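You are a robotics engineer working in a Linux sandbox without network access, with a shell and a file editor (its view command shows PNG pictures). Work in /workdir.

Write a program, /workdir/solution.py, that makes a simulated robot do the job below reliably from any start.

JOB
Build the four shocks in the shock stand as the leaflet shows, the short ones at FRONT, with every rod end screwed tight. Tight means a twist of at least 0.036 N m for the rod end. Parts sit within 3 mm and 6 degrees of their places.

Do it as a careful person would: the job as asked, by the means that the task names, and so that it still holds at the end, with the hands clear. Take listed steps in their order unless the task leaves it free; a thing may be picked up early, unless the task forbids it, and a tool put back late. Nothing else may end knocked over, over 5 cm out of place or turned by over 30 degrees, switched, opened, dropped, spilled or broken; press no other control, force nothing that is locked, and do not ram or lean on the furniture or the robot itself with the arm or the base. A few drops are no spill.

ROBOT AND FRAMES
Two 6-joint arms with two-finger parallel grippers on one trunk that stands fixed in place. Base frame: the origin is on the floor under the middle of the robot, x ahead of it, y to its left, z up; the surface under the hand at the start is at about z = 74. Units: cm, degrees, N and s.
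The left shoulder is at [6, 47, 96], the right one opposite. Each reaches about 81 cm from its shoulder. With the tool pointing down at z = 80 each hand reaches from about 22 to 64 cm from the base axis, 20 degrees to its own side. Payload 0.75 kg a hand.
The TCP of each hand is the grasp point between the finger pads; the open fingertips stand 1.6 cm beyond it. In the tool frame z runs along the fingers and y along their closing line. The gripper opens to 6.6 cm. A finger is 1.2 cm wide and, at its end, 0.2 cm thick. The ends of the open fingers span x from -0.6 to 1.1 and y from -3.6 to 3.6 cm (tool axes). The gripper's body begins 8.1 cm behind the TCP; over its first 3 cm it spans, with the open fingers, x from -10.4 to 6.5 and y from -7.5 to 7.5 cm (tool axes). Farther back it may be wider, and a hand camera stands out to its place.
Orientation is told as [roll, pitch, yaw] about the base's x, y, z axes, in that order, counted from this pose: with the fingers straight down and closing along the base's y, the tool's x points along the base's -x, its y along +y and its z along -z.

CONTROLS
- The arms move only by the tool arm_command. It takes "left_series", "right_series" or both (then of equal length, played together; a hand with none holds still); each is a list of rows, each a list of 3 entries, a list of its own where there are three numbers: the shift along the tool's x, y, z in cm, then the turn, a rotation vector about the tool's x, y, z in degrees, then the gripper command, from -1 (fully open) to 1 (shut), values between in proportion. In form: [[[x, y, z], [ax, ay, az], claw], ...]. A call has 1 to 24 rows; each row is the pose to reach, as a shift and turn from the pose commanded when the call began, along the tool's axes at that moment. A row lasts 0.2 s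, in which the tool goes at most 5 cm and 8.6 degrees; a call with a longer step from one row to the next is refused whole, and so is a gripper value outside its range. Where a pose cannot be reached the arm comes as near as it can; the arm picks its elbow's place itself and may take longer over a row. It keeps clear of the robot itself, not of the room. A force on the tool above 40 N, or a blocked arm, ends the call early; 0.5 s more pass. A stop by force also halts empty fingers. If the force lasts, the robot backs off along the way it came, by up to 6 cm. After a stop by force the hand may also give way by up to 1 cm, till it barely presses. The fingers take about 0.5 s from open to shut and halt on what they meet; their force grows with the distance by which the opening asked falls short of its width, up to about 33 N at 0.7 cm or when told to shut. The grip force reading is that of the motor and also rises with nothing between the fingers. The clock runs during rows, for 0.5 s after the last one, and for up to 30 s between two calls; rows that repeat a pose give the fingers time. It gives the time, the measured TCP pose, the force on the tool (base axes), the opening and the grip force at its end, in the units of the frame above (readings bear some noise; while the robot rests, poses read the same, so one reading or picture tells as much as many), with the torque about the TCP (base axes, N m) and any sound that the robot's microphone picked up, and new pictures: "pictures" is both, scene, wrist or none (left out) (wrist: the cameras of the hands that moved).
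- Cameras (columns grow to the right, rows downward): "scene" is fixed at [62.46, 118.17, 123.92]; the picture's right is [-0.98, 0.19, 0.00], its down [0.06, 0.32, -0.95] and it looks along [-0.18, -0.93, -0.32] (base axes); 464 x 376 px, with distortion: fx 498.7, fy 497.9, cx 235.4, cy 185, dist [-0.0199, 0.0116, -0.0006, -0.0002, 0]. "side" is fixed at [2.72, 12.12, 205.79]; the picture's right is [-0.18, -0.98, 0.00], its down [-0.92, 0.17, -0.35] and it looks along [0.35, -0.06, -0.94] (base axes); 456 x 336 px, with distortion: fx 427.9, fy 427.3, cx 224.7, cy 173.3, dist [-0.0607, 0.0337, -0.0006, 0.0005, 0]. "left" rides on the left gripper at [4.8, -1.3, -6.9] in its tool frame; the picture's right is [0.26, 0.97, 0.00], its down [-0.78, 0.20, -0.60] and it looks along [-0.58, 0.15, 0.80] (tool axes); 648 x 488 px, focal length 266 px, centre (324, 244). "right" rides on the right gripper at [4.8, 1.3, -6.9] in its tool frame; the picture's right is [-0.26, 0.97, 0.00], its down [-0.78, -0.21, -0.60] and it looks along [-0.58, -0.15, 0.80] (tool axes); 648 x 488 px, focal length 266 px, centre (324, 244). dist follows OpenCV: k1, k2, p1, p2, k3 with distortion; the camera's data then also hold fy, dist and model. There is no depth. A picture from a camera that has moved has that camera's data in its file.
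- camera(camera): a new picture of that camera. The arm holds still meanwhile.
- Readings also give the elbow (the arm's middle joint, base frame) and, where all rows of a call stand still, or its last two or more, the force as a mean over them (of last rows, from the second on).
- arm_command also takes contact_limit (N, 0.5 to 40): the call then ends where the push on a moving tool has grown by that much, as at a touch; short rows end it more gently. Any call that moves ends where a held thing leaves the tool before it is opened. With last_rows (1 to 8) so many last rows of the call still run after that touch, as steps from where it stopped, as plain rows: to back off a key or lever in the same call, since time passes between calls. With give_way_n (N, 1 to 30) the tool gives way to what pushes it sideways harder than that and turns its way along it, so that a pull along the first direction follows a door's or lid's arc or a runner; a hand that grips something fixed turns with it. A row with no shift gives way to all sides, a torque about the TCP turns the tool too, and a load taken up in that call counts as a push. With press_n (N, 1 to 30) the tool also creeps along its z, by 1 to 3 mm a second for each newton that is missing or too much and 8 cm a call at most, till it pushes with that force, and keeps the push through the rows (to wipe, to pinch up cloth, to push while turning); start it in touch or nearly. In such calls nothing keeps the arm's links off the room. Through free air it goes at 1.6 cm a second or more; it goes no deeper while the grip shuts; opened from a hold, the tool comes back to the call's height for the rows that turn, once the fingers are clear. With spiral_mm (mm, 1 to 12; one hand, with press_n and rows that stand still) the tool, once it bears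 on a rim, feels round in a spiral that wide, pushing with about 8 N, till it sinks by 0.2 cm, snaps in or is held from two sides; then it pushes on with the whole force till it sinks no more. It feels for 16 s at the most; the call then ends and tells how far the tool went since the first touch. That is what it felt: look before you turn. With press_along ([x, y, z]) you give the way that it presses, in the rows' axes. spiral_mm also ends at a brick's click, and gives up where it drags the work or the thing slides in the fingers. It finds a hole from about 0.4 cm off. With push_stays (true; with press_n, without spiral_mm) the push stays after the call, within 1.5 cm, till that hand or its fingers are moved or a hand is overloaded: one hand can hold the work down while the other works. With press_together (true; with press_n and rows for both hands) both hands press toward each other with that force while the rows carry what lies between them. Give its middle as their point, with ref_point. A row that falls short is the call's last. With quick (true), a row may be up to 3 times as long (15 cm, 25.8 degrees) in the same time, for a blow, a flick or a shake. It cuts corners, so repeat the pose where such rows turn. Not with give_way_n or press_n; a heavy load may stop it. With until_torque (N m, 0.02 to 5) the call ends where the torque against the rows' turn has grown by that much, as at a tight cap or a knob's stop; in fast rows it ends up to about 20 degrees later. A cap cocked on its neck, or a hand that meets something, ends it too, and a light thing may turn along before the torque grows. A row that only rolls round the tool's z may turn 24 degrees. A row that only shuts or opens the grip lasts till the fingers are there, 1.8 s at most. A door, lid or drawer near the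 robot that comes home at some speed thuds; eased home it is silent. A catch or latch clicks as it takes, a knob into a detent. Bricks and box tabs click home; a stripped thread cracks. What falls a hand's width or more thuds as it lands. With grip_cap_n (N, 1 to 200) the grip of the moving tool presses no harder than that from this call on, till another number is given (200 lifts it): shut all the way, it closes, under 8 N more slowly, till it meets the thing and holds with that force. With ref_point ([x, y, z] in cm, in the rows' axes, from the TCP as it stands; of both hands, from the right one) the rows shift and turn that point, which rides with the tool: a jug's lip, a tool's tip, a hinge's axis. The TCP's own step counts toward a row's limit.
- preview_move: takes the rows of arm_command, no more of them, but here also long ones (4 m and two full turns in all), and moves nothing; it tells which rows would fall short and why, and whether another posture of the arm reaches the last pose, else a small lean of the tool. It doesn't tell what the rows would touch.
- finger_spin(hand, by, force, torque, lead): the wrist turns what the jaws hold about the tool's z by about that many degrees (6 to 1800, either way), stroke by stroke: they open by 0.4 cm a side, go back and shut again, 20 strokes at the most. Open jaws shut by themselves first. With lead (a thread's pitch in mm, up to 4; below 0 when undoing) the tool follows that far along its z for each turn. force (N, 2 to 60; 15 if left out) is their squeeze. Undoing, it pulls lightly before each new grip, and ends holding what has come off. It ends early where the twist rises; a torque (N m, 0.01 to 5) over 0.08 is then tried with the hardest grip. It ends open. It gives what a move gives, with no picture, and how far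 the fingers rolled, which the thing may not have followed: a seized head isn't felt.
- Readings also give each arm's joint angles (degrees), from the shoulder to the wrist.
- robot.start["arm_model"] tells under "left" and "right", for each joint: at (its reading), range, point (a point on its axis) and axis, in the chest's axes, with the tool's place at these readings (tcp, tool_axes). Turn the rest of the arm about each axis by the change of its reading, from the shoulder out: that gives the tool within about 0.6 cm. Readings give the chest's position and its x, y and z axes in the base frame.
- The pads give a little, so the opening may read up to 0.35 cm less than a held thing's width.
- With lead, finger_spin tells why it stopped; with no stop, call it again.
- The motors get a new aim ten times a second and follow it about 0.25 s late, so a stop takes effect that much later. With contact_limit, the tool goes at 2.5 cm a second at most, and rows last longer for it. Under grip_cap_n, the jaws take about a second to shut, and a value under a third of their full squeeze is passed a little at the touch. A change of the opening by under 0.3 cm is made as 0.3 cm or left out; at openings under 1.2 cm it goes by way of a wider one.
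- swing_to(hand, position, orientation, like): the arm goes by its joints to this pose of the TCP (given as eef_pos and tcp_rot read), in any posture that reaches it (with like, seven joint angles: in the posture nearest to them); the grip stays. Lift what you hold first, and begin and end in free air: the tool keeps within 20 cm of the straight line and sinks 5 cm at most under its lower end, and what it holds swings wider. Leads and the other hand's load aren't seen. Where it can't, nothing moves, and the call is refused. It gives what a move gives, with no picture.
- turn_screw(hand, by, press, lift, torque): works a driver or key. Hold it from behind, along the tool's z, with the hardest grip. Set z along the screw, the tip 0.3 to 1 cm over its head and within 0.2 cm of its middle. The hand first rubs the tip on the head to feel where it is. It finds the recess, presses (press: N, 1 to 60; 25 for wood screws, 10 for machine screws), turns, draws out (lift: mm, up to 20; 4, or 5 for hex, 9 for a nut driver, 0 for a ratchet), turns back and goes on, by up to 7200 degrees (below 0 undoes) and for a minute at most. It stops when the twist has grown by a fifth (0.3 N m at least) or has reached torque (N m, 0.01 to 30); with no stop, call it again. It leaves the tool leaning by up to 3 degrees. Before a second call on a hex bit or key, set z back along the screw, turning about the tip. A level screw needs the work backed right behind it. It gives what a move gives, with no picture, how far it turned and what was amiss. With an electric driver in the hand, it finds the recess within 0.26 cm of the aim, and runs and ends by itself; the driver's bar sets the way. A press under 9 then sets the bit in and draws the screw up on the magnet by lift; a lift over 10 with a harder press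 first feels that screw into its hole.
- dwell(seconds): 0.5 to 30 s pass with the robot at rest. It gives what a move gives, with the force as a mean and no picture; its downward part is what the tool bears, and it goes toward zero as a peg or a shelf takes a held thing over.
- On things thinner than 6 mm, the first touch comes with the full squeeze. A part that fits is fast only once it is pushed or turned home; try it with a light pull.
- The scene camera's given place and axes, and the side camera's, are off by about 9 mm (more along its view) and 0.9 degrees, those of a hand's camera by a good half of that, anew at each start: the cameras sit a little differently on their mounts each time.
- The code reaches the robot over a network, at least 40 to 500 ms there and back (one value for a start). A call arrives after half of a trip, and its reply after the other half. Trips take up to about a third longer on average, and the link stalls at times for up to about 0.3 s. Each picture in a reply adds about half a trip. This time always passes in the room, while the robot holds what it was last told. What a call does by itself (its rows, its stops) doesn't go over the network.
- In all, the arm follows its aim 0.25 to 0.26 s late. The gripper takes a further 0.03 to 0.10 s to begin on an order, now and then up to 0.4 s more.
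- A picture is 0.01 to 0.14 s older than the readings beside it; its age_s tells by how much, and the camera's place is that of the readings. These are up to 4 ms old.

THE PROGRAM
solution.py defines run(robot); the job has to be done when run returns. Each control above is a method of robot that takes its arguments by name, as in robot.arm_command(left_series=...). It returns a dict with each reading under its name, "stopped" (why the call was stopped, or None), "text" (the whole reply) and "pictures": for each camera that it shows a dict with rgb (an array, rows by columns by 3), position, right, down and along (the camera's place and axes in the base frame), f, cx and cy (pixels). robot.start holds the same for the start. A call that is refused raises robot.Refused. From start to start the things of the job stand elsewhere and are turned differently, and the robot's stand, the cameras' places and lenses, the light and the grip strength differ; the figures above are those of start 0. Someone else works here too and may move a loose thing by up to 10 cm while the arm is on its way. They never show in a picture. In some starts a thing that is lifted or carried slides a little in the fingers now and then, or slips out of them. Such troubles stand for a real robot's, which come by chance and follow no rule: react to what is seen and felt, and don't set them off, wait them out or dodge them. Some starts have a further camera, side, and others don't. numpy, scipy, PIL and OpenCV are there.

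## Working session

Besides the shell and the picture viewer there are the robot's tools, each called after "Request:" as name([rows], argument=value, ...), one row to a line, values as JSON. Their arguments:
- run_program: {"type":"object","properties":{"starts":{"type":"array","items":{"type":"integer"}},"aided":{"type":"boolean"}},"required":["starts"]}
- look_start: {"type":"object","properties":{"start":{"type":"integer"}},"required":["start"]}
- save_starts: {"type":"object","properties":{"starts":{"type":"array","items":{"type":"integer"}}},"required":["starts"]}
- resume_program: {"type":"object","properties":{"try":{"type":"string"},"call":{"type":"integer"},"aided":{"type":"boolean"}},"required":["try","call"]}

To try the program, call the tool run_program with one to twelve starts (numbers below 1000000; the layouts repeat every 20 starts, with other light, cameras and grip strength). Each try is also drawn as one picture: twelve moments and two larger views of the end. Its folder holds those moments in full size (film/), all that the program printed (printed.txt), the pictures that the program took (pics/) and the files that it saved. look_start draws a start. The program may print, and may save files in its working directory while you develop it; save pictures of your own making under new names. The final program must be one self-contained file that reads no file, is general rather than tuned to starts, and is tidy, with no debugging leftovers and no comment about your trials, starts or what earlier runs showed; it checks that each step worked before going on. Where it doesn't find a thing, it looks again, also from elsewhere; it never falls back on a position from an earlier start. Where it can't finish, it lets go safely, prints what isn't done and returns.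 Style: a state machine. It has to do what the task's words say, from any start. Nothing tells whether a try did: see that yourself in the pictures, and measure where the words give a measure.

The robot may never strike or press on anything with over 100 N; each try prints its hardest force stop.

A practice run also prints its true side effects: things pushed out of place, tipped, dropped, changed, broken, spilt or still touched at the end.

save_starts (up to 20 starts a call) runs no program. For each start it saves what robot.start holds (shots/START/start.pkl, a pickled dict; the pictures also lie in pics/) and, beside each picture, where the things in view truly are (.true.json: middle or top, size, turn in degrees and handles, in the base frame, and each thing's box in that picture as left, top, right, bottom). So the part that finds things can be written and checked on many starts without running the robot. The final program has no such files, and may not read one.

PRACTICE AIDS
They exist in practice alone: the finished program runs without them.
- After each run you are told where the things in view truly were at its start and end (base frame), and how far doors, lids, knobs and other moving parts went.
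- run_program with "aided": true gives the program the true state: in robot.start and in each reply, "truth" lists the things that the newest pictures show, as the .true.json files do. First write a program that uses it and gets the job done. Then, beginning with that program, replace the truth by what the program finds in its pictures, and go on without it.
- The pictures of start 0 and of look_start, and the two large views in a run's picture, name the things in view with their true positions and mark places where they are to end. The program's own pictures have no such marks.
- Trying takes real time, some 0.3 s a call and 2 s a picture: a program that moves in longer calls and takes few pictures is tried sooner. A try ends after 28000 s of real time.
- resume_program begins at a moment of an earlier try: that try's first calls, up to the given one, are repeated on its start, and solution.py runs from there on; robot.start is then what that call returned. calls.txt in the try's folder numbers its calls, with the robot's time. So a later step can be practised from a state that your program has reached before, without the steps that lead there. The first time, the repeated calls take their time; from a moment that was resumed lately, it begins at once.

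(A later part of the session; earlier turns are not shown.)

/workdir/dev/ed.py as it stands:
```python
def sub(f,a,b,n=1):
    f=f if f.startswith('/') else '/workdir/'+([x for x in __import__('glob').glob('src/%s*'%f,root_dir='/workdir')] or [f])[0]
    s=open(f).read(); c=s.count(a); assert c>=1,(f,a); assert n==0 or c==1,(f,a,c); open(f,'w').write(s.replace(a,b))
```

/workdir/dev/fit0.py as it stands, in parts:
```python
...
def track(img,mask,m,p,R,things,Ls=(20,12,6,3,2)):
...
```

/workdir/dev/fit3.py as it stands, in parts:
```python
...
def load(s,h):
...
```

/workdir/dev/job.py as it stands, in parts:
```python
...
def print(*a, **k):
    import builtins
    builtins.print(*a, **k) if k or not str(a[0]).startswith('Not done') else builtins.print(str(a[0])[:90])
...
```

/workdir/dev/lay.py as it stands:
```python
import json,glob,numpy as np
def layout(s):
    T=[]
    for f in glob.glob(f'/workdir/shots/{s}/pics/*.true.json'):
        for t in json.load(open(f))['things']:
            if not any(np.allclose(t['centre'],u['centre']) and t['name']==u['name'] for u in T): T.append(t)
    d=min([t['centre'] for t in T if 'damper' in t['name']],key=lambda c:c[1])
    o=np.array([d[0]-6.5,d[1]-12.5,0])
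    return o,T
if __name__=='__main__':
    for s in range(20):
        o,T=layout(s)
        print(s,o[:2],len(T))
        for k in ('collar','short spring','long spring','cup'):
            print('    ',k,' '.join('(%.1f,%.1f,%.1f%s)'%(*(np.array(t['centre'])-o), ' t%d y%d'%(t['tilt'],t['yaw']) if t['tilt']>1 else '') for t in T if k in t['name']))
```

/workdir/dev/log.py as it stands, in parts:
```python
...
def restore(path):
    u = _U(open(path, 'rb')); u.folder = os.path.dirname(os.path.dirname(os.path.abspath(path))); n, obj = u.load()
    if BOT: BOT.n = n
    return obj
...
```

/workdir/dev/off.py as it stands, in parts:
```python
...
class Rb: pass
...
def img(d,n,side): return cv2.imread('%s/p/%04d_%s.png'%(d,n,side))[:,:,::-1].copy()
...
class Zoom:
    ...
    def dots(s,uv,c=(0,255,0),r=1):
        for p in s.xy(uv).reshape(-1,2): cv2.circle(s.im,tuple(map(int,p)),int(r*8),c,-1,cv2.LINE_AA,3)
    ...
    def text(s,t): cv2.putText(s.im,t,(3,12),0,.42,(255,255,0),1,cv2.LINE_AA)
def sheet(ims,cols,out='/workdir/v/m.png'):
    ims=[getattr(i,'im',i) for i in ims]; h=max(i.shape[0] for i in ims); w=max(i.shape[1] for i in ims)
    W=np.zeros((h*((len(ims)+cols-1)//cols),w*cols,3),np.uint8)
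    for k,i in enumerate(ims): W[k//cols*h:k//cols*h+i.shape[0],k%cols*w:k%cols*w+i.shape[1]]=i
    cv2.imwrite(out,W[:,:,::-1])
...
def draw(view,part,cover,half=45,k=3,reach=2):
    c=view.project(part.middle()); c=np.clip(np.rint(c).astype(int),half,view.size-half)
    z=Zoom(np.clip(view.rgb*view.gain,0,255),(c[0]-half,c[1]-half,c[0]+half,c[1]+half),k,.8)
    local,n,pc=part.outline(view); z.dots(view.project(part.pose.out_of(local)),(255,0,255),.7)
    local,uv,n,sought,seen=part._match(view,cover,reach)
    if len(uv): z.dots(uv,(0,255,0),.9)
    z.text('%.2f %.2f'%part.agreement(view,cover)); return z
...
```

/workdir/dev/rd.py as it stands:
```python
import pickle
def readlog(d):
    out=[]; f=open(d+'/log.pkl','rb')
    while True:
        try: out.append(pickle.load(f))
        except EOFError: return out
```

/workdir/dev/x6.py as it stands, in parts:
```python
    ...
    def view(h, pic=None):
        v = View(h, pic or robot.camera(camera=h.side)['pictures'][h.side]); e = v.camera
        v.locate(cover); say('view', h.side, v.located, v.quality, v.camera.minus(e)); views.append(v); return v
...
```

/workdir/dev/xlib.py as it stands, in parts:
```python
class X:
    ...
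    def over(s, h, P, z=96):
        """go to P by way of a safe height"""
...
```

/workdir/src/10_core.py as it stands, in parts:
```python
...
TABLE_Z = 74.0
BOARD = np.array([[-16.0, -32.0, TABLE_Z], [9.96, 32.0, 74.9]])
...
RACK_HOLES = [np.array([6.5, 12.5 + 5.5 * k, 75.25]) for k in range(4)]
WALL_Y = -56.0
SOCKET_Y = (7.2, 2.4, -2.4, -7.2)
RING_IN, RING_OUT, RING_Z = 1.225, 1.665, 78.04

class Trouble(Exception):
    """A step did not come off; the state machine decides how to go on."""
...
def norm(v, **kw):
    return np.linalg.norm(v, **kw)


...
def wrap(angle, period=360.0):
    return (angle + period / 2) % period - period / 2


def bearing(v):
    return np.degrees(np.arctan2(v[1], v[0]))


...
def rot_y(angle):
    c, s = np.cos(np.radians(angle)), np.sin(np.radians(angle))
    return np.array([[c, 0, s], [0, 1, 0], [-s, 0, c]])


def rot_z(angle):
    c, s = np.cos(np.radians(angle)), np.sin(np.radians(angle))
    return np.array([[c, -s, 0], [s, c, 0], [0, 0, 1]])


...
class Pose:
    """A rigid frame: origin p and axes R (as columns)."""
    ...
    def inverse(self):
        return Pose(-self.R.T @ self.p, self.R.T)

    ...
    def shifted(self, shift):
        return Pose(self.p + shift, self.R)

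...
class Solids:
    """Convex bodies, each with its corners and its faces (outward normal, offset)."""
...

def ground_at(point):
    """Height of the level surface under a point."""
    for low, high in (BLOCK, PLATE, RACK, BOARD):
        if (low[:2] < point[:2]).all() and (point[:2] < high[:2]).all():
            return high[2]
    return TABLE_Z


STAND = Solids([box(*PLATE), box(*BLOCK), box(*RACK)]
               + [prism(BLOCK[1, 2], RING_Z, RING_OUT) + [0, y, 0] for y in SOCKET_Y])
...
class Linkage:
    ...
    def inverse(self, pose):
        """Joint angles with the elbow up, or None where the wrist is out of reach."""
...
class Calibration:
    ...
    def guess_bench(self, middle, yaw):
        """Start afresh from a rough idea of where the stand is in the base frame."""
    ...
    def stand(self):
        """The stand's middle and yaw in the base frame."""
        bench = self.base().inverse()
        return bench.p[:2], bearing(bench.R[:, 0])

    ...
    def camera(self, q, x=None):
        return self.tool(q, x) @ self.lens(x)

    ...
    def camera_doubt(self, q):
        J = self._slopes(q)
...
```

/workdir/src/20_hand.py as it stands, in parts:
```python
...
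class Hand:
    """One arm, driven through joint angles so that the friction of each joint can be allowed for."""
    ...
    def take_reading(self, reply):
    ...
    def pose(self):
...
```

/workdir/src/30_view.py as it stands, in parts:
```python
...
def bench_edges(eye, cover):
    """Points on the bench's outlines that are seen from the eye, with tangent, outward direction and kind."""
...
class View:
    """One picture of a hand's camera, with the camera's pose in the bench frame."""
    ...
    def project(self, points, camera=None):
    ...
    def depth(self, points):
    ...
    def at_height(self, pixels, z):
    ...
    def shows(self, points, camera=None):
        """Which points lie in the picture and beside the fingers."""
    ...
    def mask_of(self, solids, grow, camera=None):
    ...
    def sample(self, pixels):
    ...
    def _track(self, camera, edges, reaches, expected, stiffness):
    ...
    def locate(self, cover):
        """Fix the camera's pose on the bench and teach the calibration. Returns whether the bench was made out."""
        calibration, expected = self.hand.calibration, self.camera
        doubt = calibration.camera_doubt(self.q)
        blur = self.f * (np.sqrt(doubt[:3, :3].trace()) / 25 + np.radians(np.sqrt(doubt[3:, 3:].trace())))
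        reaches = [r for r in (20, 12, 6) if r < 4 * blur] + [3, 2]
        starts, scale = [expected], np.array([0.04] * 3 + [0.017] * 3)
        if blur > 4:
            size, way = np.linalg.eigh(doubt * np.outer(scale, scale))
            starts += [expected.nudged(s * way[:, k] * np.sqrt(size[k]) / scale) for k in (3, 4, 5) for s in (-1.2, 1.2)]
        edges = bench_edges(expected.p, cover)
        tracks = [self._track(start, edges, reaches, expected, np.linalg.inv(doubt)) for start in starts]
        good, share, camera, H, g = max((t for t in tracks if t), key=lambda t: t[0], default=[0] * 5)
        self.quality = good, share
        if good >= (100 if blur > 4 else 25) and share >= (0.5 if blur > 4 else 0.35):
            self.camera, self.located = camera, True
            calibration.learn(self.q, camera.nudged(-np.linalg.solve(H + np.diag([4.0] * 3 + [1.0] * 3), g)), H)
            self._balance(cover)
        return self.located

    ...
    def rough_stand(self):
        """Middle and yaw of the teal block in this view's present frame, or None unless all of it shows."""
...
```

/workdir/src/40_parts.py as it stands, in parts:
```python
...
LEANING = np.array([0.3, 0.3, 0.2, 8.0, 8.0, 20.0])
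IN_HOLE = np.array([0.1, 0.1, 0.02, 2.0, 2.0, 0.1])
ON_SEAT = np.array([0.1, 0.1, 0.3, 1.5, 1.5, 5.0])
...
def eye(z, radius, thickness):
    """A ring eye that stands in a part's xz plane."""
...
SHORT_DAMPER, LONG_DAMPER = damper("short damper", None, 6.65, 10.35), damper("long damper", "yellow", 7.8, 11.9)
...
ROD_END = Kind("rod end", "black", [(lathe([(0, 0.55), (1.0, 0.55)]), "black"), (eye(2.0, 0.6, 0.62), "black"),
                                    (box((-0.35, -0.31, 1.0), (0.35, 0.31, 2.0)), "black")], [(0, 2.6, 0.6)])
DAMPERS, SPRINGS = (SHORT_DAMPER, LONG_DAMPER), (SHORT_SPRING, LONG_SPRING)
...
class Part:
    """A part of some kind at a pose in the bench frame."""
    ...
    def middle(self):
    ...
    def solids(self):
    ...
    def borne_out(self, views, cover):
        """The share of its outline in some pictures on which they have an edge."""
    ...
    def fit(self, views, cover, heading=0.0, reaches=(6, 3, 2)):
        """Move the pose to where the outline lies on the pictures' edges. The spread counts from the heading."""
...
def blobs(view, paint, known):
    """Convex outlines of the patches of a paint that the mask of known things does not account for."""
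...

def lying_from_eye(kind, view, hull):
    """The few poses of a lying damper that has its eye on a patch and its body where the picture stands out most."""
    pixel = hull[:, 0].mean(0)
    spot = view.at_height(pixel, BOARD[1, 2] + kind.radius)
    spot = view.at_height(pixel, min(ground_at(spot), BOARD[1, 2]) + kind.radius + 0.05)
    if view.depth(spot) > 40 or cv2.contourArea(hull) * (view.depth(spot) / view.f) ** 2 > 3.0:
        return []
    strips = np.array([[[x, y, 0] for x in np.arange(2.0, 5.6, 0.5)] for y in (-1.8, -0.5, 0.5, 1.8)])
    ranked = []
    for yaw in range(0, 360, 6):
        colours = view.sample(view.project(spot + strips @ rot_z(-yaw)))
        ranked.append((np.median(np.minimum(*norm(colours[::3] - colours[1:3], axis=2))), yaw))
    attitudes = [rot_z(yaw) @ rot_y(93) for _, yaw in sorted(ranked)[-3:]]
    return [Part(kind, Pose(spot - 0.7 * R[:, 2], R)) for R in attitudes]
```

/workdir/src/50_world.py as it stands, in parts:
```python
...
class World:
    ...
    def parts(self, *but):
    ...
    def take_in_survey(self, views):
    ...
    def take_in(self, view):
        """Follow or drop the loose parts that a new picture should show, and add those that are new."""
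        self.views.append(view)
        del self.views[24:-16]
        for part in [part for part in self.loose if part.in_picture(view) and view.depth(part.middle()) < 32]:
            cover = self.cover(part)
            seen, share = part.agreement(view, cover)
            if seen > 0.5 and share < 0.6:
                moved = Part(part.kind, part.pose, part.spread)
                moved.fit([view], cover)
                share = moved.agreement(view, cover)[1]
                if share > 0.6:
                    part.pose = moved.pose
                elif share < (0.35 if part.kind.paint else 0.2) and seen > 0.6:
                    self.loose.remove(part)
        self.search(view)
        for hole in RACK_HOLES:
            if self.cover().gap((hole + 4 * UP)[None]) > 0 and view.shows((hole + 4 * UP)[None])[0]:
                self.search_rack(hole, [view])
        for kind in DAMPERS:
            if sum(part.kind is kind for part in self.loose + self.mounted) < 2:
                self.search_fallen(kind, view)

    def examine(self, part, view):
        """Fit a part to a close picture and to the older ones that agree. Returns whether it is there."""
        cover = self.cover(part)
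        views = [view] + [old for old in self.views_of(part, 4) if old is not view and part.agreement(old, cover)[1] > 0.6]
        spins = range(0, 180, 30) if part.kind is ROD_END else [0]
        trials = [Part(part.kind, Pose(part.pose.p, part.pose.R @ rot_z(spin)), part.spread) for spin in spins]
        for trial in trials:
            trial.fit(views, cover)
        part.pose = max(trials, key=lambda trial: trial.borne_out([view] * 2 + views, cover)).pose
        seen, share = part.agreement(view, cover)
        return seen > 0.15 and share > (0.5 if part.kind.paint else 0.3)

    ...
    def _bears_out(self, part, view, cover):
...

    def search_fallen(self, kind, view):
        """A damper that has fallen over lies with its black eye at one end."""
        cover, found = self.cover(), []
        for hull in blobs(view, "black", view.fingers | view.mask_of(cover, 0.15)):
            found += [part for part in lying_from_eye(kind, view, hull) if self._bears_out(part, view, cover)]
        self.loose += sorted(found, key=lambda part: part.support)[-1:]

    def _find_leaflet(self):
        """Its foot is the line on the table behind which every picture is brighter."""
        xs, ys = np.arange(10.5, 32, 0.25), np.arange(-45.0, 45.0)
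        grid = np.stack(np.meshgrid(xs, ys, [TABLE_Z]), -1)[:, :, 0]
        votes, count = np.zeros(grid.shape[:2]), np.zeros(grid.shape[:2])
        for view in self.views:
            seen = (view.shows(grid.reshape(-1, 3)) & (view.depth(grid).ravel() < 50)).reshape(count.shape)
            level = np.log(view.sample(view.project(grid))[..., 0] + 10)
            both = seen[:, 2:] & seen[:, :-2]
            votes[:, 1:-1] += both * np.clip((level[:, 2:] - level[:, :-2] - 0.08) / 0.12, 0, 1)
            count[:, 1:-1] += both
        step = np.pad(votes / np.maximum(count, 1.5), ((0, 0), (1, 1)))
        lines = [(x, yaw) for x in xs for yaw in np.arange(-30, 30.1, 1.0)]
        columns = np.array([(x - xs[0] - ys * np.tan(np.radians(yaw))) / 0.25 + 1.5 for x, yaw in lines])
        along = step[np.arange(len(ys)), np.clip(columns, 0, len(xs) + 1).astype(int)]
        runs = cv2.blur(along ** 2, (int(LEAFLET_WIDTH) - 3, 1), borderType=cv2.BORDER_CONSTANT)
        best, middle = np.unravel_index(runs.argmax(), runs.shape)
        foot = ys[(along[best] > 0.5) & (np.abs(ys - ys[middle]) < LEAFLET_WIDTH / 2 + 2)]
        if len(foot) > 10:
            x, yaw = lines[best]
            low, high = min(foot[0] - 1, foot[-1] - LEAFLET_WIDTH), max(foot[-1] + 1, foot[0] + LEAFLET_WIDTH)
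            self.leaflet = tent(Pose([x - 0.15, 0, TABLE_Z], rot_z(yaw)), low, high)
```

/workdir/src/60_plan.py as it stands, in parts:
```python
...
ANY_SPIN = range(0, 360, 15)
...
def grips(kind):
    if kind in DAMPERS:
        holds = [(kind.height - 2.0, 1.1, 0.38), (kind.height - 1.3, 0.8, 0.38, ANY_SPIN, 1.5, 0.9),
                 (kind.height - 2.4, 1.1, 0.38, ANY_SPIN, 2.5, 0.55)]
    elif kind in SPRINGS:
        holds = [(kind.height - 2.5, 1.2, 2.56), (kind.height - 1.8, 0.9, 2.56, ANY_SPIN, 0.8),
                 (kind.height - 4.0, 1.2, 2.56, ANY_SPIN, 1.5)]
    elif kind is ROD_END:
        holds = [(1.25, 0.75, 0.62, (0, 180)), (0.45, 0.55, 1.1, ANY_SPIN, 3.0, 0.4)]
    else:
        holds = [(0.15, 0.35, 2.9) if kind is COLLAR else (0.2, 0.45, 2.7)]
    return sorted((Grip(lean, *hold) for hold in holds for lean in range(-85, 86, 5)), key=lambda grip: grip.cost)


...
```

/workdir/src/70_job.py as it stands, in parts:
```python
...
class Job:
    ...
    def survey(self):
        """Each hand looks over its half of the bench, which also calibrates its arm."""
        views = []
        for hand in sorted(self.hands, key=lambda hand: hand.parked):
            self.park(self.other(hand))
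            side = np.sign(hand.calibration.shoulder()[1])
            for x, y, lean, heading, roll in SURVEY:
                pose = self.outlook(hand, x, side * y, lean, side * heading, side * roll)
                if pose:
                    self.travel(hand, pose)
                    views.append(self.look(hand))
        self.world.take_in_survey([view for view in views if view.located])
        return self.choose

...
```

View /workdir/v/m.png

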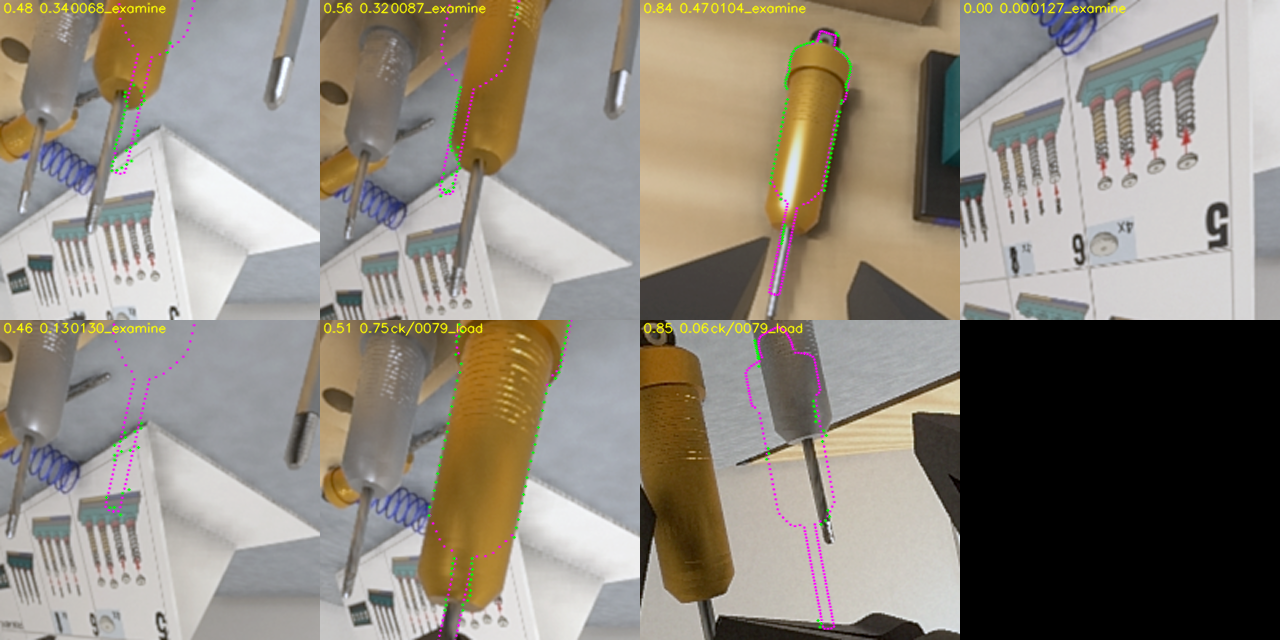

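```bash
cd /workdir && sed -n '1,/== choose/p' runs/017_start19/log.txt | grep -v "move" | cut -c1-150 | head -60
```

```text
[0 0] == find_stand
[6 10] == survey
[8 13]    look r True 306 0.71 [-0. -0. -0.  0.  0.  0.]
[10 17]    look r True 327 0.77 [ 0.    0.    0.   -0.    0.01  0.  ]
[12 21]    look r True 304 0.81 [-0. -0.  0. -0.  0.  0.]
[14 27]    look r True 197 0.72 [-0.01  0.   -0.   -0.01  0.01  0.  ]
[16 30]    look r True 240 0.86 [-0.    0.    0.    0.01 -0.   -0.  ]
[19 38]    look r True 196 0.72 [-0.    0.    0.01  0.02 -0.01 -0.01]
[21 44]    look r True 91 0.65 [ 0.   -0.01  0.   -0.   -0.01 -0.01]
[23 48]    look r True 31 0.43 [ 0.   -0.    0.    0.01 -0.01 -0.01]
[25 51]    look r True 207 0.76 [-0.01 -0.01  0.   -0.02  0.01  0.01]
[27 55]    look r False 23 0.85 [0. 0. 0. 0. 0. 0.]
[30 63]    look l False 136 0.35 [0. 0. 0. 0. 0. 0.]
[32 66]    look l False 172 0.42 [0. 0. 0. 0. 0. 0.]
[34 70]    look l True 264 0.59 [ 0.  0. -0. -0.  0. -0.]
[36 75]    look l False 105 0.36 [0. 0. 0. 0. 0. 0.]
[38 79]    look l True 176 0.56 [ 0.    0.    0.   -0.01  0.01 -0.  ]
[41 86]    look l False 102 0.23 [0. 0. 0. 0. 0. 0.]
[43 92]    look l False 117 0.29 [0. 0. 0. 0. 0. 0.]
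[45 95]    look l False 142 0.30 [0. 0. 0. 0. 0. 0.]
[47 100]    look l False 42 0.42 [0. 0. 0. 0. 0. 0.]
[49 103]    look l False 0 0.00 [0. 0. 0. 0. 0. 0.]
[49 103]     long damper [ 6.52 12.58 81.2 ] tilt 0 sup 1.4
[49 103]     short damper [ 6.42 17.89 80.43] tilt 0 sup 0.6
[49 103]     long damper [ 6.23 23.04 81.19] tilt 3 sup 0.7
[49 103]     collar [-11.54  22.37  75.3 ] tilt 0 sup 1.1
[49 103]     collar [-15.86  15.53  75.3 ] tilt 0 sup 2.0
[49 103]     short spring [ 9.7   6.24 77.9 ] tilt 0 sup 2.0
[49 103]     cup [-12.64   7.44  75.35] tilt 0 sup 3.5
[49 103]     cup [-11.53   2.94  75.35] tilt 0 sup 4.5
[49 103]     short spring [ -6.   -13.59  77.9 ] tilt 0 sup 4.3
[49 103]     cup [-13.53  -1.98  75.35] tilt 0 sup 2.9
[49 103]     cup [-15.23  -6.79  75.35] tilt 0 sup 3.0
[49 103]     rod end [ -9.9  -16.51  76.2 ] tilt 0 sup 3.0
[49 103]     rod end [-9.91 -9.19 76.2 ] tilt 0 sup 2.2
[49 103]     rod end [-11.56 -23.05  76.2 ] tilt 0 sup 1.3
[49 103]     rod end [-11.52 -27.52  76.2 ] tilt 0 sup 2.2
[49 103]     long spring [-12.04 -37.08  77.8 ] tilt 0 sup 1.5
[49 103]     long spring [ 14.23 -27.98  75.28] tilt 90 sup 1.1
[49 103]    leaflet [ 22.5  -31.76  16.89  13.9 ]
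[49 103] == choose
```

```bash
cd /workdir && cat > /tmp/x.py <<'E'
exec(open('/workdir/dev/off.py').read())
job,o=restore(sorted(glob.glob('/workdir/runs/017_start19/ck/*choose*'))[0])
for h in job.hands: print(h.side,h.calibration.stand(),h.calibration.x)
out=[]
for v in [v for v in job.world.views if v.hand.side=='left'][:6]:
    z=Zoom(v.rgb,(0,0,648,488),.7,.8); P=bench_edges(v.camera.p,Solids())[0]; P=P[v.shows(P)]; z.dots(v.project(P),(255,0,255),.7); z.text(str(v.quality)); out.append(z)
sheet(out,3)
E
python3 /tmp/x.py
```

```text
left (array([ 50.54, -16.27]), np.float64(-1.9649147678378887)) [  0.41   0.49  -0.3    0.46   0.48  -0.05   0.59  -0.11  -0.11   0.31  -0.56  -0.69 -51.83  14.94   0.01  -0.13   0.52   1.96   0.04  -0.  ]
right (array([ 52.25, -13.56]), np.float64(-2.050821881211804)) [  0.12  -0.13  -0.82  -0.58   0.02   0.05  -0.2   -0.    -0.59  -6.49  -0.63   1.04 -50.54  12.48  -0.17  -0.32   0.3    2.05   0.05  -0.17]
```

View /workdir/v/m.png

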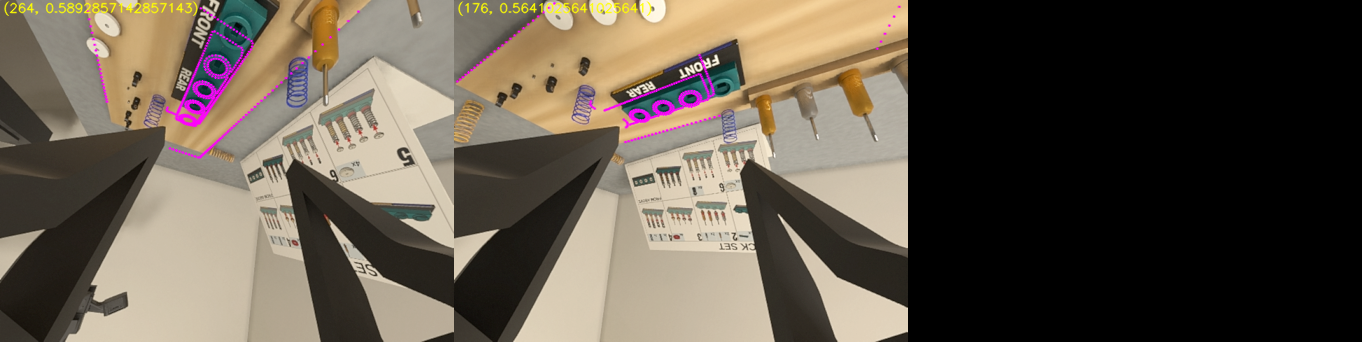

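```bash
cd /workdir && python3 - <<'E'
exec(open('dev/ed.py').read())
sub('30','''        edges = bench_edges(expected.p, cover)
        tracks = [self._track(start, edges, reaches, expected, np.linalg.inv(doubt)) for start in starts]
        good, share, camera, H, g = max((t for t in tracks if t), key=lambda t: t[0], default=[0] * 5)
''','''        stand = self.rough_stand() if first else None
        if stand and abs(stand[1]) < 20:
            starts.append(Pose(np.r_[stand[0], 0], rot_z(stand[1])).inverse() @ expected)
        edges = bench_edges(expected.p, cover)

        def best_of(cameras):
            tracks = (self._track(start, edges, reaches, expected, np.linalg.inv(doubt)) for start in cameras)
            return max((track for track in tracks if track), key=lambda track: track[0], default=[0] * 5)

        good, share, camera, H, g = best_of(starts)
        if first and good:
            # The row of sockets looks much the same when it is shifted by one socket.
            good, share, camera, H, g = best_of(camera.shifted([0, way * SOCKET_PITCH, 0]) for way in (0, 1, -1))
''')
sub('30','''        calibration, expected = self.hand.calibration, self.camera
        doubt = calibration.camera_doubt(self.q)
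''','''        calibration = self.hand.calibration
        expected, doubt, first = calibration.camera(self.q), calibration.camera_doubt(self.q), not calibration.fixes
''')
sub('30','''        if good >= (100 if blur > 4 else 25) and share >= (0.5 if blur > 4 else 0.35):''','''        least, least_share = (200, 0.62) if first else (100, 0.5) if blur > 4 else (25, 0.35)
        if good >= least and share >= least_share:''')
sub('10','''SOCKET_Y = (7.2, 2.4, -2.4, -7.2)
''','''SOCKET_PITCH = 4.8
SOCKET_Y = [SOCKET_PITCH * k for k in (1.5, 0.5, -0.5, -1.5)]
''')
E
cat dev/rd.py; cat > dev/t_lock.py <<'E'
exec(open('/workdir/dev/off.py').read())
rng=np.random.default_rng(1)
for d in sys.argv[1:]:
    s=int(d.split('start')[1]); L=[]; f=open(d+'/log.pkl','rb')
    while len(L)<52:
        try: L.append(pickle.load(f))
        except EOFError: break
    rb=Rb(); rb.start=L[0][3]; o=layout(s%20)[0]
    for side in ('left','right'):
        pics=[(n,rep) for n,name,kw,rep in L if name=='camera' and kw['camera']==side][-10:]
        msg=''
        for trial in range(2):
            h=Hand(rb,side); off=rng.normal(0,1,2); off*=4/norm(off); h.calibration.guess_bench(o[:2]+off,rng.normal(0,3))
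            cover=sum((Part(LONG_DAMPER,Pose(p,np.eye(3))).solids() for p in RACK_HOLES),Solids()); Q=[]
            for n,rep in pics[:4]:
                h.take_reading([r for m,name,kw,r in L if m<=n and isinstance(r,dict) and side+'_eef_pos' in r][-1]); p=dict(rep['pictures'][side],rgb=img(d,n,side)); v=View(h,p); v.locate(cover); Q.append('%s%d/%.2f'%('+' if v.located else '-',*v.quality))
            msg+=' | %s cam %s'%(' '.join(Q),v.camera.p.round(1))
        print(d[-8:],side[0],msg)
E
ls runs/010_start21 | head; (python3 dev/t_lock.py runs/017_start19 runs/017_start3 runs/017_start5 runs/017_start0 runs/013_start2 runs/013_start10 > /tmp/a.txt 2>&1 & python3 dev/t_lock.py runs/010_start2[1-9] > /tmp/b.txt 2>&1; wait); cat /tmp/a.txt /tmp/b.txt
```

```text
import pickle
def readlog(d):
    out=[]; f=open(d+'/log.pkl','rb')
    while True:
        try: out.append(pickle.load(f))
        except EOFError: return out
calls.txt
ck
film
film.png
log.pkl
log.txt
p
pics
printed.txt
solution.py
_start19 l  | +324/0.84 +338/0.83 +369/0.79 +227/0.68 cam [-22.    8.6 104.2] | +374/0.85 +342/0.83 +366/0.79 +222/0.67 cam [-22.    8.6 104.2]
_start19 r  | +326/0.77 +298/0.80 +168/0.73 +230/0.86 cam [-21.9  -9.6  99.5] | +323/0.84 +305/0.82 +184/0.73 +230/0.86 cam [-21.9  -9.6  99.5]
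7_start3 l  | +333/0.84 +315/0.78 +394/0.79 +157/0.65 cam [-21.   13.7 104. ] | +315/0.82 +306/0.78 +396/0.79 +155/0.65 cam [-21.   13.6 104. ]
7_start3 r  | +366/0.79 -165/0.44 +218/0.68 +189/0.77 cam [-21.2  -8.6  99. ] | +367/0.80 -161/0.46 +193/0.66 +190/0.79 cam [-21.3  -8.6  99. ]
7_start5 l  | +348/0.75 +372/0.88 +185/0.69 +228/0.77 cam [-20.3  15.1  98.5] | +354/0.75 +377/0.87 +178/0.69 +228/0.77 cam [-20.3  15.1  98.5]
7_start5 r  | +311/0.83 +306/0.82 +312/0.73 +202/0.68 cam [-22.  -11.5 104.1] | +308/0.83 +303/0.82 +313/0.74 +206/0.68 cam [-22.  -11.5 104.1]
7_start0 l  | +304/0.77 +336/0.77 +136/0.65 +210/0.77 cam [-20.4  14.6  98.7] | +303/0.77 +331/0.76 +143/0.66 +211/0.78 cam [-20.4  14.6  98.7]
7_start0 r  | +349/0.80 +309/0.83 +334/0.77 +165/0.73 cam [-21.9 -12.3 103.9] | +329/0.87 +297/0.84 +334/0.77 +168/0.74 cam [-21.8 -12.3 103.9]
3_start2 l  | +308/0.80 +299/0.78 +338/0.68 +119/0.58 cam [-21.8  15.4 103.6] | +308/0.80 +301/0.78 +337/0.68 +122/0.59 cam [-21.8  15.4 103.6]
3_start2 r  | +309/0.80 +313/0.83 +225/0.73 +247/0.75 cam [-21.7  -5.9  99.1] | +320/0.82 +320/0.85 +217/0.73 +251/0.76 cam [-21.7  -5.9  99.1]
_start10 l  | +302/0.71 +315/0.72 +126/0.59 +167/0.66 cam [-20.8  13.7  98.8] | +343/0.80 +312/0.71 +115/0.58 +168/0.66 cam [-20.8  13.7  98.8]
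_start10 r  | +327/0.76 +302/0.82 +300/0.72 +210/0.72 cam [-21.5 -11.8 104.2] | +325/0.76 +298/0.81 +303/0.73 +210/0.72 cam [-21.6 -11.8 104.2]
_start21 l  | -189/0.47 +414/0.87 +285/0.63 +310/0.86 cam [-15.1   8.4 103. ] | +351/0.76 +431/0.91 +285/0.63 +305/0.87 cam [-15.1   8.5 103. ]
_start21 r  | +327/0.77 +342/0.77 +312/0.68 +303/0.72 cam [ -9.  -20.9  99.2] | +293/0.79 +345/0.78 +316/0.68 +303/0.72 cam [ -9.  -20.9  99.2]
_start22 l  | +294/0.76 +321/0.75 +322/0.71 +245/0.67 cam [-18.1  15.1  99.3] | +288/0.76 +321/0.75 +328/0.72 +252/0.69 cam [-18.1  15.1  99.2]
_start22 r  | +373/0.83 +305/0.67 +303/0.81 +329/0.86 cam [-15.9  -4.  103. ] | +369/0.84 +305/0.67 +302/0.81 +329/0.86 cam [-15.9  -4.  103. ]
_start23 l  | +335/0.84 +352/0.76 +371/0.82 +270/0.89 cam [-15.2  11.  102. ] | +340/0.84 +354/0.76 +371/0.82 +264/0.89 cam [-15.2  11.  102. ]
_start23 r  | +329/0.84 +331/0.74 +324/0.86 +341/0.89 cam [-15.8  -5.7 103. ] | +330/0.84 +332/0.74 +323/0.86 +341/0.89 cam [-15.8  -5.7 103. ]
_start24 l  | +321/0.73 +369/0.78 +303/0.68 +306/0.88 cam [-14.3   7.9 103. ] | -153/0.39 +392/0.83 +306/0.68 +323/0.88 cam [-14.3   7.9 103. ]
_start24 r  | +383/0.85 +309/0.67 +289/0.75 +339/0.89 cam [-15.2  -7.3 103. ] | +342/0.88 +308/0.67 +287/0.74 +338/0.89 cam [-15.2  -7.3 103. ]
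_start26 l  | +328/0.85 +308/0.66 +331/0.73 +299/0.79 cam [-16.9  12.1 101.4] | +331/0.85 +307/0.66 +328/0.72 +299/0.79 cam [-16.9  12.1 101.4]
_start26 r  | +326/0.84 +322/0.72 +306/0.81 +331/0.86 cam [-15.7  -5.1 102.9] | +353/0.80 +320/0.71 +304/0.81 +333/0.87 cam [-15.7  -5.1 102.9]
_start29 l  | -192/0.48 +395/0.83 +313/0.69 +261/0.89 cam [-15.1   9.1 102.6] | +336/0.74 +385/0.81 +310/0.69 +269/0.88 cam [-15.1   9.1 102.6]
_start29 r  | +323/0.73 +340/0.74 +312/0.83 +333/0.89 cam [-15.4  -6.9 102.8] | +344/0.77 +342/0.75 +316/0.84 +334/0.90 cam [-15.4  -6.9 102.8]
```

```bash
cd /workdir && python3 - <<'E'
exec(open('dev/ed.py').read())
sub('30','(100, 0.5) if blur > 4','(100, 0.55) if blur > 4')
sub('70','''        self.world.take_in_survey([view for view in views if view.located])
''','''        views = [view for view in views if view.located or view.locate(self.world.parts())]
        if any(sum(view.hand is hand for view in views) < 3 for hand in self.hands):
            raise Trouble("a camera has made out too little of the bench")
        self.world.take_in_survey(views)
''')
sub('50','share > (0.5 if part.kind.paint else 0.3)','share > (0.5 if part.kind.paint else 0.42)')
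sub('50','share < (0.35 if part.kind.paint else 0.2) and','share < (0.35 if part.kind.paint else 0.25) and')
E
cat > dev/t_fall.py <<'E'
exec(open('/workdir/dev/off.py').read())
TRUE={0:[(SHORT_DAMPER,[-5.4,12,76.1],-159,90),(LONG_DAMPER,[11.9,-8,75.2],-144,91)],
      5:[(SHORT_DAMPER,[1.6,19.4,76.],162,93),(LONG_DAMPER,[5.8,6.7,76.],-102,92)],
      3:[(SHORT_DAMPER,[-12.9,28.7,75.9],156,93),(LONG_DAMPER,[5.6,8.2,76.5],-176,85)]}
def cases():
    for s,T in TRUE.items():
        seen=set()
        for f in sorted(glob.glob(f'/workdir/runs/017_start{s}/ck/*searched*'))[2:22]:
            job,o=restore(f); v=job.world.views[-1]; W=job.world
            W.loose=[p for p in W.loose if not (p.kind in DAMPERS+(ROD_END,) and p.tilt()>30)]
            yield s,f[-17:-13],W,v,T
if __name__=='__main__':
    out=[]
    for s,n,W,v,T in cases():
        for kind,c,yaw,tilt in T:
            c=np.array(c)
            if v.shows(c[None])[0] and v.depth(c)<33:
                uv=np.clip(v.project(c).astype(int),75,v.size-75); z=Zoom(np.clip(v.rgb*v.gain,0,255),(*(uv-75),*(uv+75)),1.4,1.)
                for hull in blobs(v,'black',v.fingers|v.mask_of(W.cover(),.15)): z.hull(hull[:,0])
                z.text('%d %s'%(s,n)); out.append(z)
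    print(len(out)); sheet(out[:30],6)
E
python3 dev/t_fall.py
```

```text
31
```

View /workdir/v/m.png

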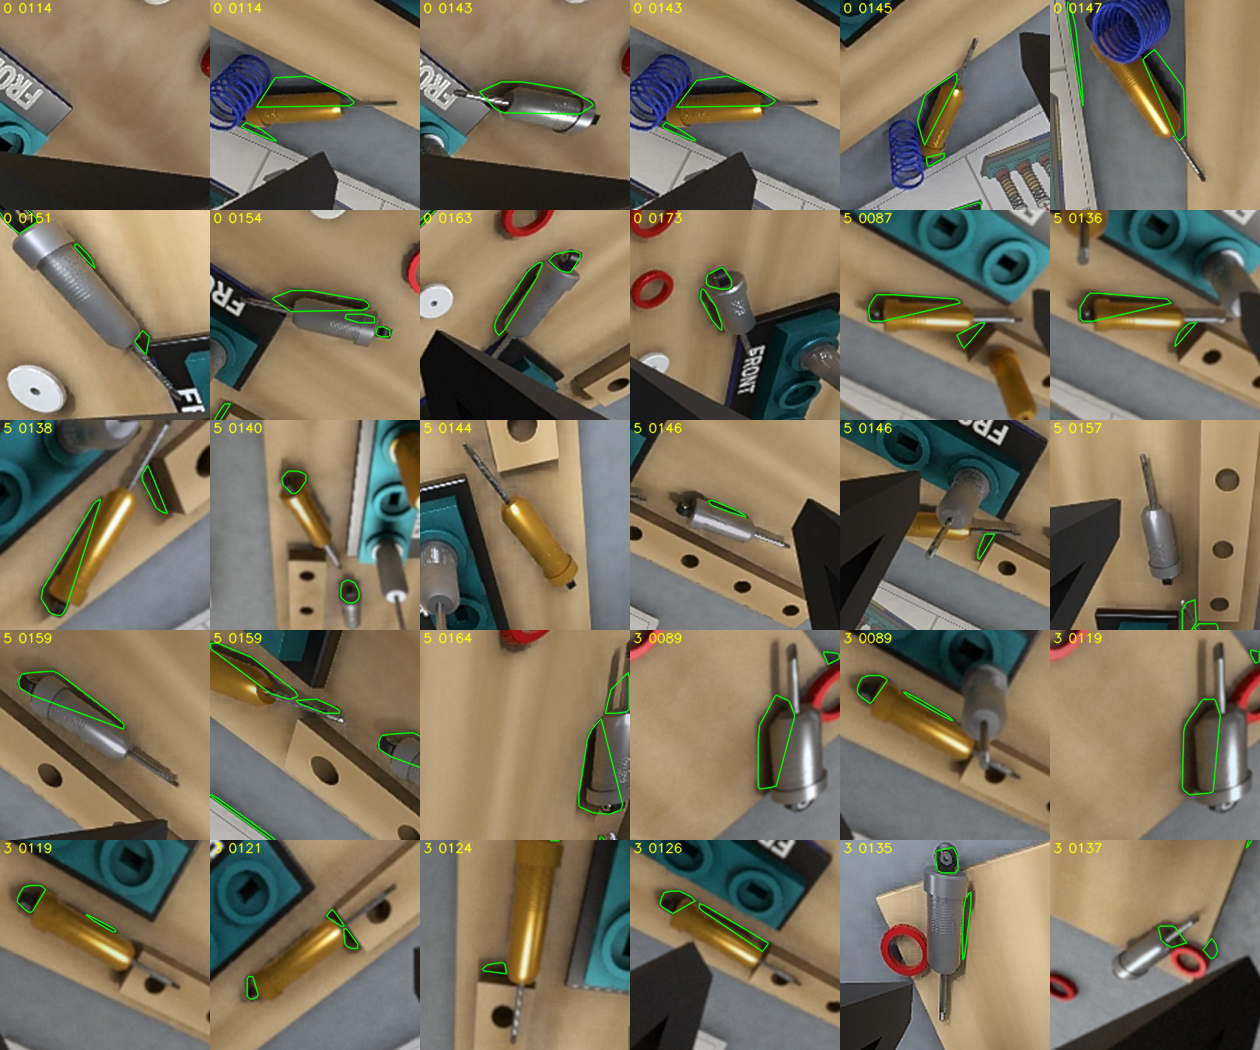

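```bash
cd /workdir && python3 - <<'E'
exec(open('dev/ed.py').read())
s=open('src/40_parts.py').read()
s=s[:s.index('def lying_from_eye')]+'''def bars(view, known):
    """Where the picture, laid flat, has two long edges a damper's width apart: the best few places, with their yaw."""
    steps, free, peaks = np.arange(-22, 22, 0.2), np.where(known, 0, 1).astype(np.float32), []
    grid = np.stack(np.meshgrid(steps, steps, [0]), -1)[:, :, 0]
    for yaw in range(0, 180, 6):
        pixels = view.project(view.at_height(view.centre * [1, 0.6], BOARD[1, 2] + 1) + grid @ rot_z(-yaw)).astype(np.float32)
        colours, seen = view.sample(pixels), cv2.remap(free, pixels[..., 0], pixels[..., 1], cv2.INTER_NEAREST)
        change = np.clip(colours[2:] - colours[:-2], -25, 25) * (seen[2:] * seen[:-2])[..., None]
        edge = cv2.dilate(norm(cv2.blur(change, (22, 1)), axis=2), np.ones((2, 1)))
        bar = np.minimum(edge[:-11], edge[11:])
        i, j = np.unravel_index(bar.argmax(), bar.shape)
        peaks.append((bar[i, j], yaw, pixels[i + 6, j]))
    for _, yaw, pixel in sorted(peaks, key=lambda peak: -peak[0])[:5]:
        on_board = view.at_height(pixel, BOARD[1, 2] + 1.05)
        yield on_board if ground_at(on_board) > TABLE_Z else view.at_height(pixel, TABLE_Z + 1.05), yaw


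def damper_kind(view, spot, yaw):
    """The kind of damper whose colour a bar has, gold or silver, or None."""
    body = spot + np.array(list(product(np.arange(-1.5, 1.6, 0.5), (-0.6, -0.3, 0, 0.3, 0.6), [0]))) @ rot_z(-yaw)
    red, _, blue = view.sample(view.project(body)[None])[0].T
    blueness = np.median(blue / (red + 1))
    return LONG_DAMPER if blueness < 0.45 else SHORT_DAMPER if blueness > 0.78 else None
'''
open('src/40_parts.py','w').write(s)
s=open('src/50_world.py').read()
a=s.index('    def search_fallen'); b=s.index('    def _find_leaflet')
s=s[:a]+'''    def search_fallen(self, view, kinds):
        """Look for a damper of the given kinds that has fallen over."""
        cover, trials = self.cover(), []
        for spot, yaw in bars(view, view.fingers | view.mask_of(cover + self.leaflet, 0.1)):
            kind = damper_kind(view, spot, yaw)
            for way, behind in product((0, 180), (3.3, 4.2, 5.1)) if kind in kinds else ():
                R = rot_z(yaw + way) @ rot_y(91)
                trials.append(Part(kind, Pose(spot - behind * R[:, 2], R), FALLEN))
                trials[-1].fit([view], cover)
        best = max(trials, key=lambda part: part.borne_out([view], cover), default=None)
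        if best and self._bears_out(best, view, cover):
            self.loose.append(best)

'''+s[b:]
open('src/50_world.py','w').write(s)
sub('50','''        for kind in DAMPERS:
            if sum(part.kind is kind for part in self.loose + self.mounted) < 2:
                self.search_fallen(kind, view)
''','''        missing = [kind for kind in DAMPERS if sum(part.kind is kind for part in self.loose + self.mounted) < 2]
        if missing:
            self.search_fallen(view, missing)
''')
sub('40','''IN_HOLE = ''','''FALLEN = np.array([0.7, 0.7, 0.15, 4.0, 4.0, 20.0])
IN_HOLE = ''')
sub('60','''(kind.height - 2.4, 1.1, 0.38, ANY_SPIN, 2.5, 0.55)]''','''(kind.bulk[2][1] - 3.0, 1.2, 1.96, ANY_SPIN, 4.0, 0.75)]''')
s=open('dev/t_fall.py').read()
s=s[:s.index("if __name__")]+'''if __name__=='__main__':
    out=[]
    for s,n,W,v,T in cases():
        t0=time.time(); W.views=[v]; k=len(W.loose)
        for _ in range(2): W.search_fallen(v,DAMPERS)
        vis=[kind.name[:5] for kind,c,yaw,tilt in T if v.shows(np.array(c)[None])[0] and v.depth(np.array(c))<36]
        msg=''
        for p in W.loose[k:]:
            kind,c,yaw,tilt=min(T,key=lambda t:norm(p.middle()-t[1]))
            msg+=' | %s%s d%s yaw%+.0f tilt%+.0f sup %.2f'%(p.kind.name[:5],'' if kind is p.kind else ' WRONG',(p.middle()-c).round(1),wrap(bearing(p.pose.R[:,2])-yaw-90,180),p.tilt()-tilt,p.support); out.append(draw(v,p,W.cover(p),75,1.4))
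        if vis or msg: print(s,n,vis,msg,'%.1fs'%(time.time()-t0))
    sheet(out[:30],6)
'''
open('dev/t_fall.py','w').write(s)
E
python3 dev/t_fall.py
```

```text
0 0114 ['short', 'long ']  0.9s
0 0143 ['short', 'long ']  | long  d[ 0.1  0.  -0.2] yaw-2 tilt+1 sup 0.47 0.4s
0 0145 ['long ']  | long  d[ 0.2 -0.  -0.3] yaw-2 tilt+0 sup 0.55 0.8s
0 0147 ['short', 'long ']  0.9s
0 0151 ['short', 'long ']  | short d[ 0.2 -0.   0.3] yaw-0 tilt-0 sup 0.64 | long  d[ 0.  -0.2 -0.2] yaw-2 tilt+0 sup 0.62 0.8s
0 0154 ['short']  | short d[-0.1 -0.1  0.2] yaw-1 tilt-2 sup 0.54 0.4s
0 0163 ['short']  | short d[-0.2 -0.1  0.3] yaw-2 tilt-2 sup 0.55 0.8s
0 0173 ['short']  | short d[-0.  -0.1  0.1] yaw-0 tilt-1 sup 0.60 0.8s
5 0087 ['long ']  | long  d[0.  0.1 0. ] yaw-53 tilt-1 sup 0.50 0.6s
5 0136 ['long ']  0.8s
5 0138 ['long ']  | long  d[0.  0.1 0. ] yaw-52 tilt-1 sup 0.39 0.6s
5 0140 ['long ']  | long  d[ 0.1  0.4 -0.3] yaw-53 tilt-0 sup 0.64 0.4s
5 0142 ['long ']  0.5s
5 0144 ['long ']  | long  d[ 0.  -0.1 -0.3] yaw-52 tilt+2 sup 0.53 0.5s
5 0146 ['short', 'long ']  | short d[-0.2 -0.5 -0.2] yaw+25 tilt-1 sup 0.39 0.5s
5 0157 ['short', 'long ']  | short d[-0.  -0.1 -0.3] yaw+25 tilt-0 sup 0.50 | long  d[-0.  -0.3 -0.3] yaw-52 tilt+2 sup 0.48 0.7s
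5 0159 ['short', 'long ']  | short d[ 0.2 -0.1 -0.3] yaw+25 tilt+1 sup 0.48 0.5s
5 0164 ['short']  0.8s
3 0089 ['short', 'long ']  0.2s
3 0119 ['short', 'long ']  | long  d[ 0.1 -0.1 -0.1] yaw-5 tilt+2 sup 0.53 0.3s
3 0121 ['long ']  0.4s
3 0124 ['long ']  0.7s
3 0126 ['long ']  0.7s
3 0135 ['short']  | short d[-0.   0.1  0.3] yaw-0 tilt-3 sup 0.40 0.6s
3 0137 ['short']  | short d[0.  0.1 0.1] yaw+0 tilt-2 sup 0.57 0.7s
3 0141 ['short']  0.7s
```

```bash
cd /workdir && python3 - <<'E'
exec(open('dev/ed.py').read())
sub('40','''    for _, yaw, pixel in sorted(peaks, key=lambda peak: -peak[0])[:5]:
        on_board = view.at_height(pixel, BOARD[1, 2] + 1.05)
        yield on_board if ground_at(on_board) > TABLE_Z else view.at_height(pixel, TABLE_Z + 1.05), yaw
''','''    return [(pixel, yaw) for _, yaw, pixel in sorted(peaks, key=lambda peak: -peak[0])[:6]]
''')
sub('40','''def damper_kind(view, spot, yaw):
    """The kind of damper whose colour a bar has, gold or silver, or None."""
''','''def fallen_guesses(view, pixel, yaw):
    """The poses in which a damper of a bar's colour, gold or silver, may lie there."""
    spot = view.at_height(pixel, BOARD[1, 2] + 1.0)
''')
sub('40','''    return LONG_DAMPER if blueness < 0.45 else SHORT_DAMPER if blueness > 0.78 else None
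''','''    kind = LONG_DAMPER if blueness < 0.45 else SHORT_DAMPER if blueness > 0.78 else None
    for way, behind in product((0, 180), (3.3, 4.2, 5.1)) if kind else ():
        R = rot_z(yaw + way) @ rot_y(91)
        ground = BOARD[1, 2] if over_board(spot - 1.5 * R[:, 2]) else TABLE_Z
        yield Part(kind, Pose(view.at_height(pixel, ground + 1.15) - behind * R[:, 2], R), FALLEN)
''')
s=open('src/10_core.py').read()
a=s.index('def ground_at'); b=s.index('STAND = Solids')
s=s[:a]+'''def over_board(point):
    return (BOARD[0, :2] < point[:2]).all() and (point[:2] < BOARD[1, :2]).all()


'''+s[b:]
open('src/10_core.py','w').write(s)
sub('50','''        cover, trials = self.cover(), []
        for spot, yaw in bars(view, view.fingers | view.mask_of(cover + self.leaflet, 0.1)):
            kind = damper_kind(view, spot, yaw)
            for way, behind in product((0, 180), (3.3, 4.2, 5.1)) if kind in kinds else ():
                R = rot_z(yaw + way) @ rot_y(91)
                trials.append(Part(kind, Pose(spot - behind * R[:, 2], R), FALLEN))
                trials[-1].fit([view], cover)
''','''        cover = self.cover()
        trials = [part for bar in bars(view, view.fingers | view.mask_of(cover + self.leaflet, 0.1))
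                  for part in fallen_guesses(view, *bar) if part.kind in kinds]
        for trial in trials:
            trial.fit([view], cover)
''')
sub('40','FALLEN = np.array([0.7, 0.7, 0.15, 4.0, 4.0, 20.0])','FALLEN = np.array([0.7, 0.7, 0.04, 3.0, 3.0, 20.0])')
sub('dev/t_fall.py',"        if vis or msg: print","""        if vis and not msg and len(out)<30:
            z=Zoom(v.rgb,(0,0,648,488),210/648,.8); z.dots([b[0] for b in bars(v,v.fingers|v.mask_of(W.cover()+W.leaflet,.1))],r=2); z.text(n); out.append(z)
        if vis or msg: print""")
E
python3 dev/t_fall.py
```

```text
0 0114 ['short', 'long ']  1.0s
0 0143 ['short', 'long ']  | long  d[ 0.1  0.  -0.2] yaw-2 tilt+1 sup 0.46 0.3s
0 0145 ['long ']  | long  d[ 0. -0.  0.] yaw-2 tilt-1 sup 0.56 0.7s
0 0147 ['short', 'long ']  1.0s
0 0151 ['short', 'long ']  | short d[ 0.  -0.   0.1] yaw+0 tilt-0 sup 0.59 | long  d[ 0. -0. -0.] yaw-2 tilt-0 sup 0.61 0.7s
0 0154 ['short']  | short d[-0.  -0.1  0.2] yaw-1 tilt-2 sup 0.53 0.4s
0 0163 ['short']  | short d[-0.2 -0.1  0.3] yaw-2 tilt-2 sup 0.54 0.8s
0 0173 ['short']  | short d[-0.  -0.1  0.2] yaw-0 tilt-1 sup 0.59 1.0s
5 0087 ['long ']  | long  d[0.  0.1 0. ] yaw-53 tilt-1 sup 0.50 0.7s
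5 0136 ['long ']  1.0s
5 0138 ['long ']  | long  d[0.  0.1 0. ] yaw-52 tilt-1 sup 0.37 0.6s
5 0140 ['long ']  | long  d[ 0.1  0.2 -0.1] yaw-53 tilt+0 sup 0.63 0.4s
5 0142 ['long ']  1.1s
5 0144 ['long ']  | long  d[ 0.  -0.1 -0.3] yaw-52 tilt+2 sup 0.54 0.7s
5 0146 ['short', 'long ']  | short d[-0.2 -0.5 -0.2] yaw+24 tilt+0 sup 0.36 0.6s
5 0157 ['short', 'long ']  | short d[ 0.  -0.1 -0.1] yaw+25 tilt-0 sup 0.51 | long  d[-0.  -0.2 -0.2] yaw-52 tilt+1 sup 0.50 0.8s
5 0159 ['short', 'long ']  | short d[ 0.2 -0.1 -0.3] yaw+25 tilt+1 sup 0.49 0.7s
5 0164 ['short']  1.1s
3 0089 ['short', 'long ']  0.6s
3 0119 ['short', 'long ']  | long  d[ 0.  -0.1 -0. ] yaw-5 tilt+2 sup 0.56 0.5s
3 0121 ['long ']  | long  d[ 0.3 -0.1 -0.8] yaw-8 tilt+9 sup 0.42 0.4s
3 0124 ['long ']  0.9s
3 0126 ['long ']  1.0s
3 0135 ['short']  | short d[-0.   0.1  0.3] yaw-0 tilt-3 sup 0.37 0.7s
3 0137 ['short']  1.1s
3 0141 ['short']  1.0s
```

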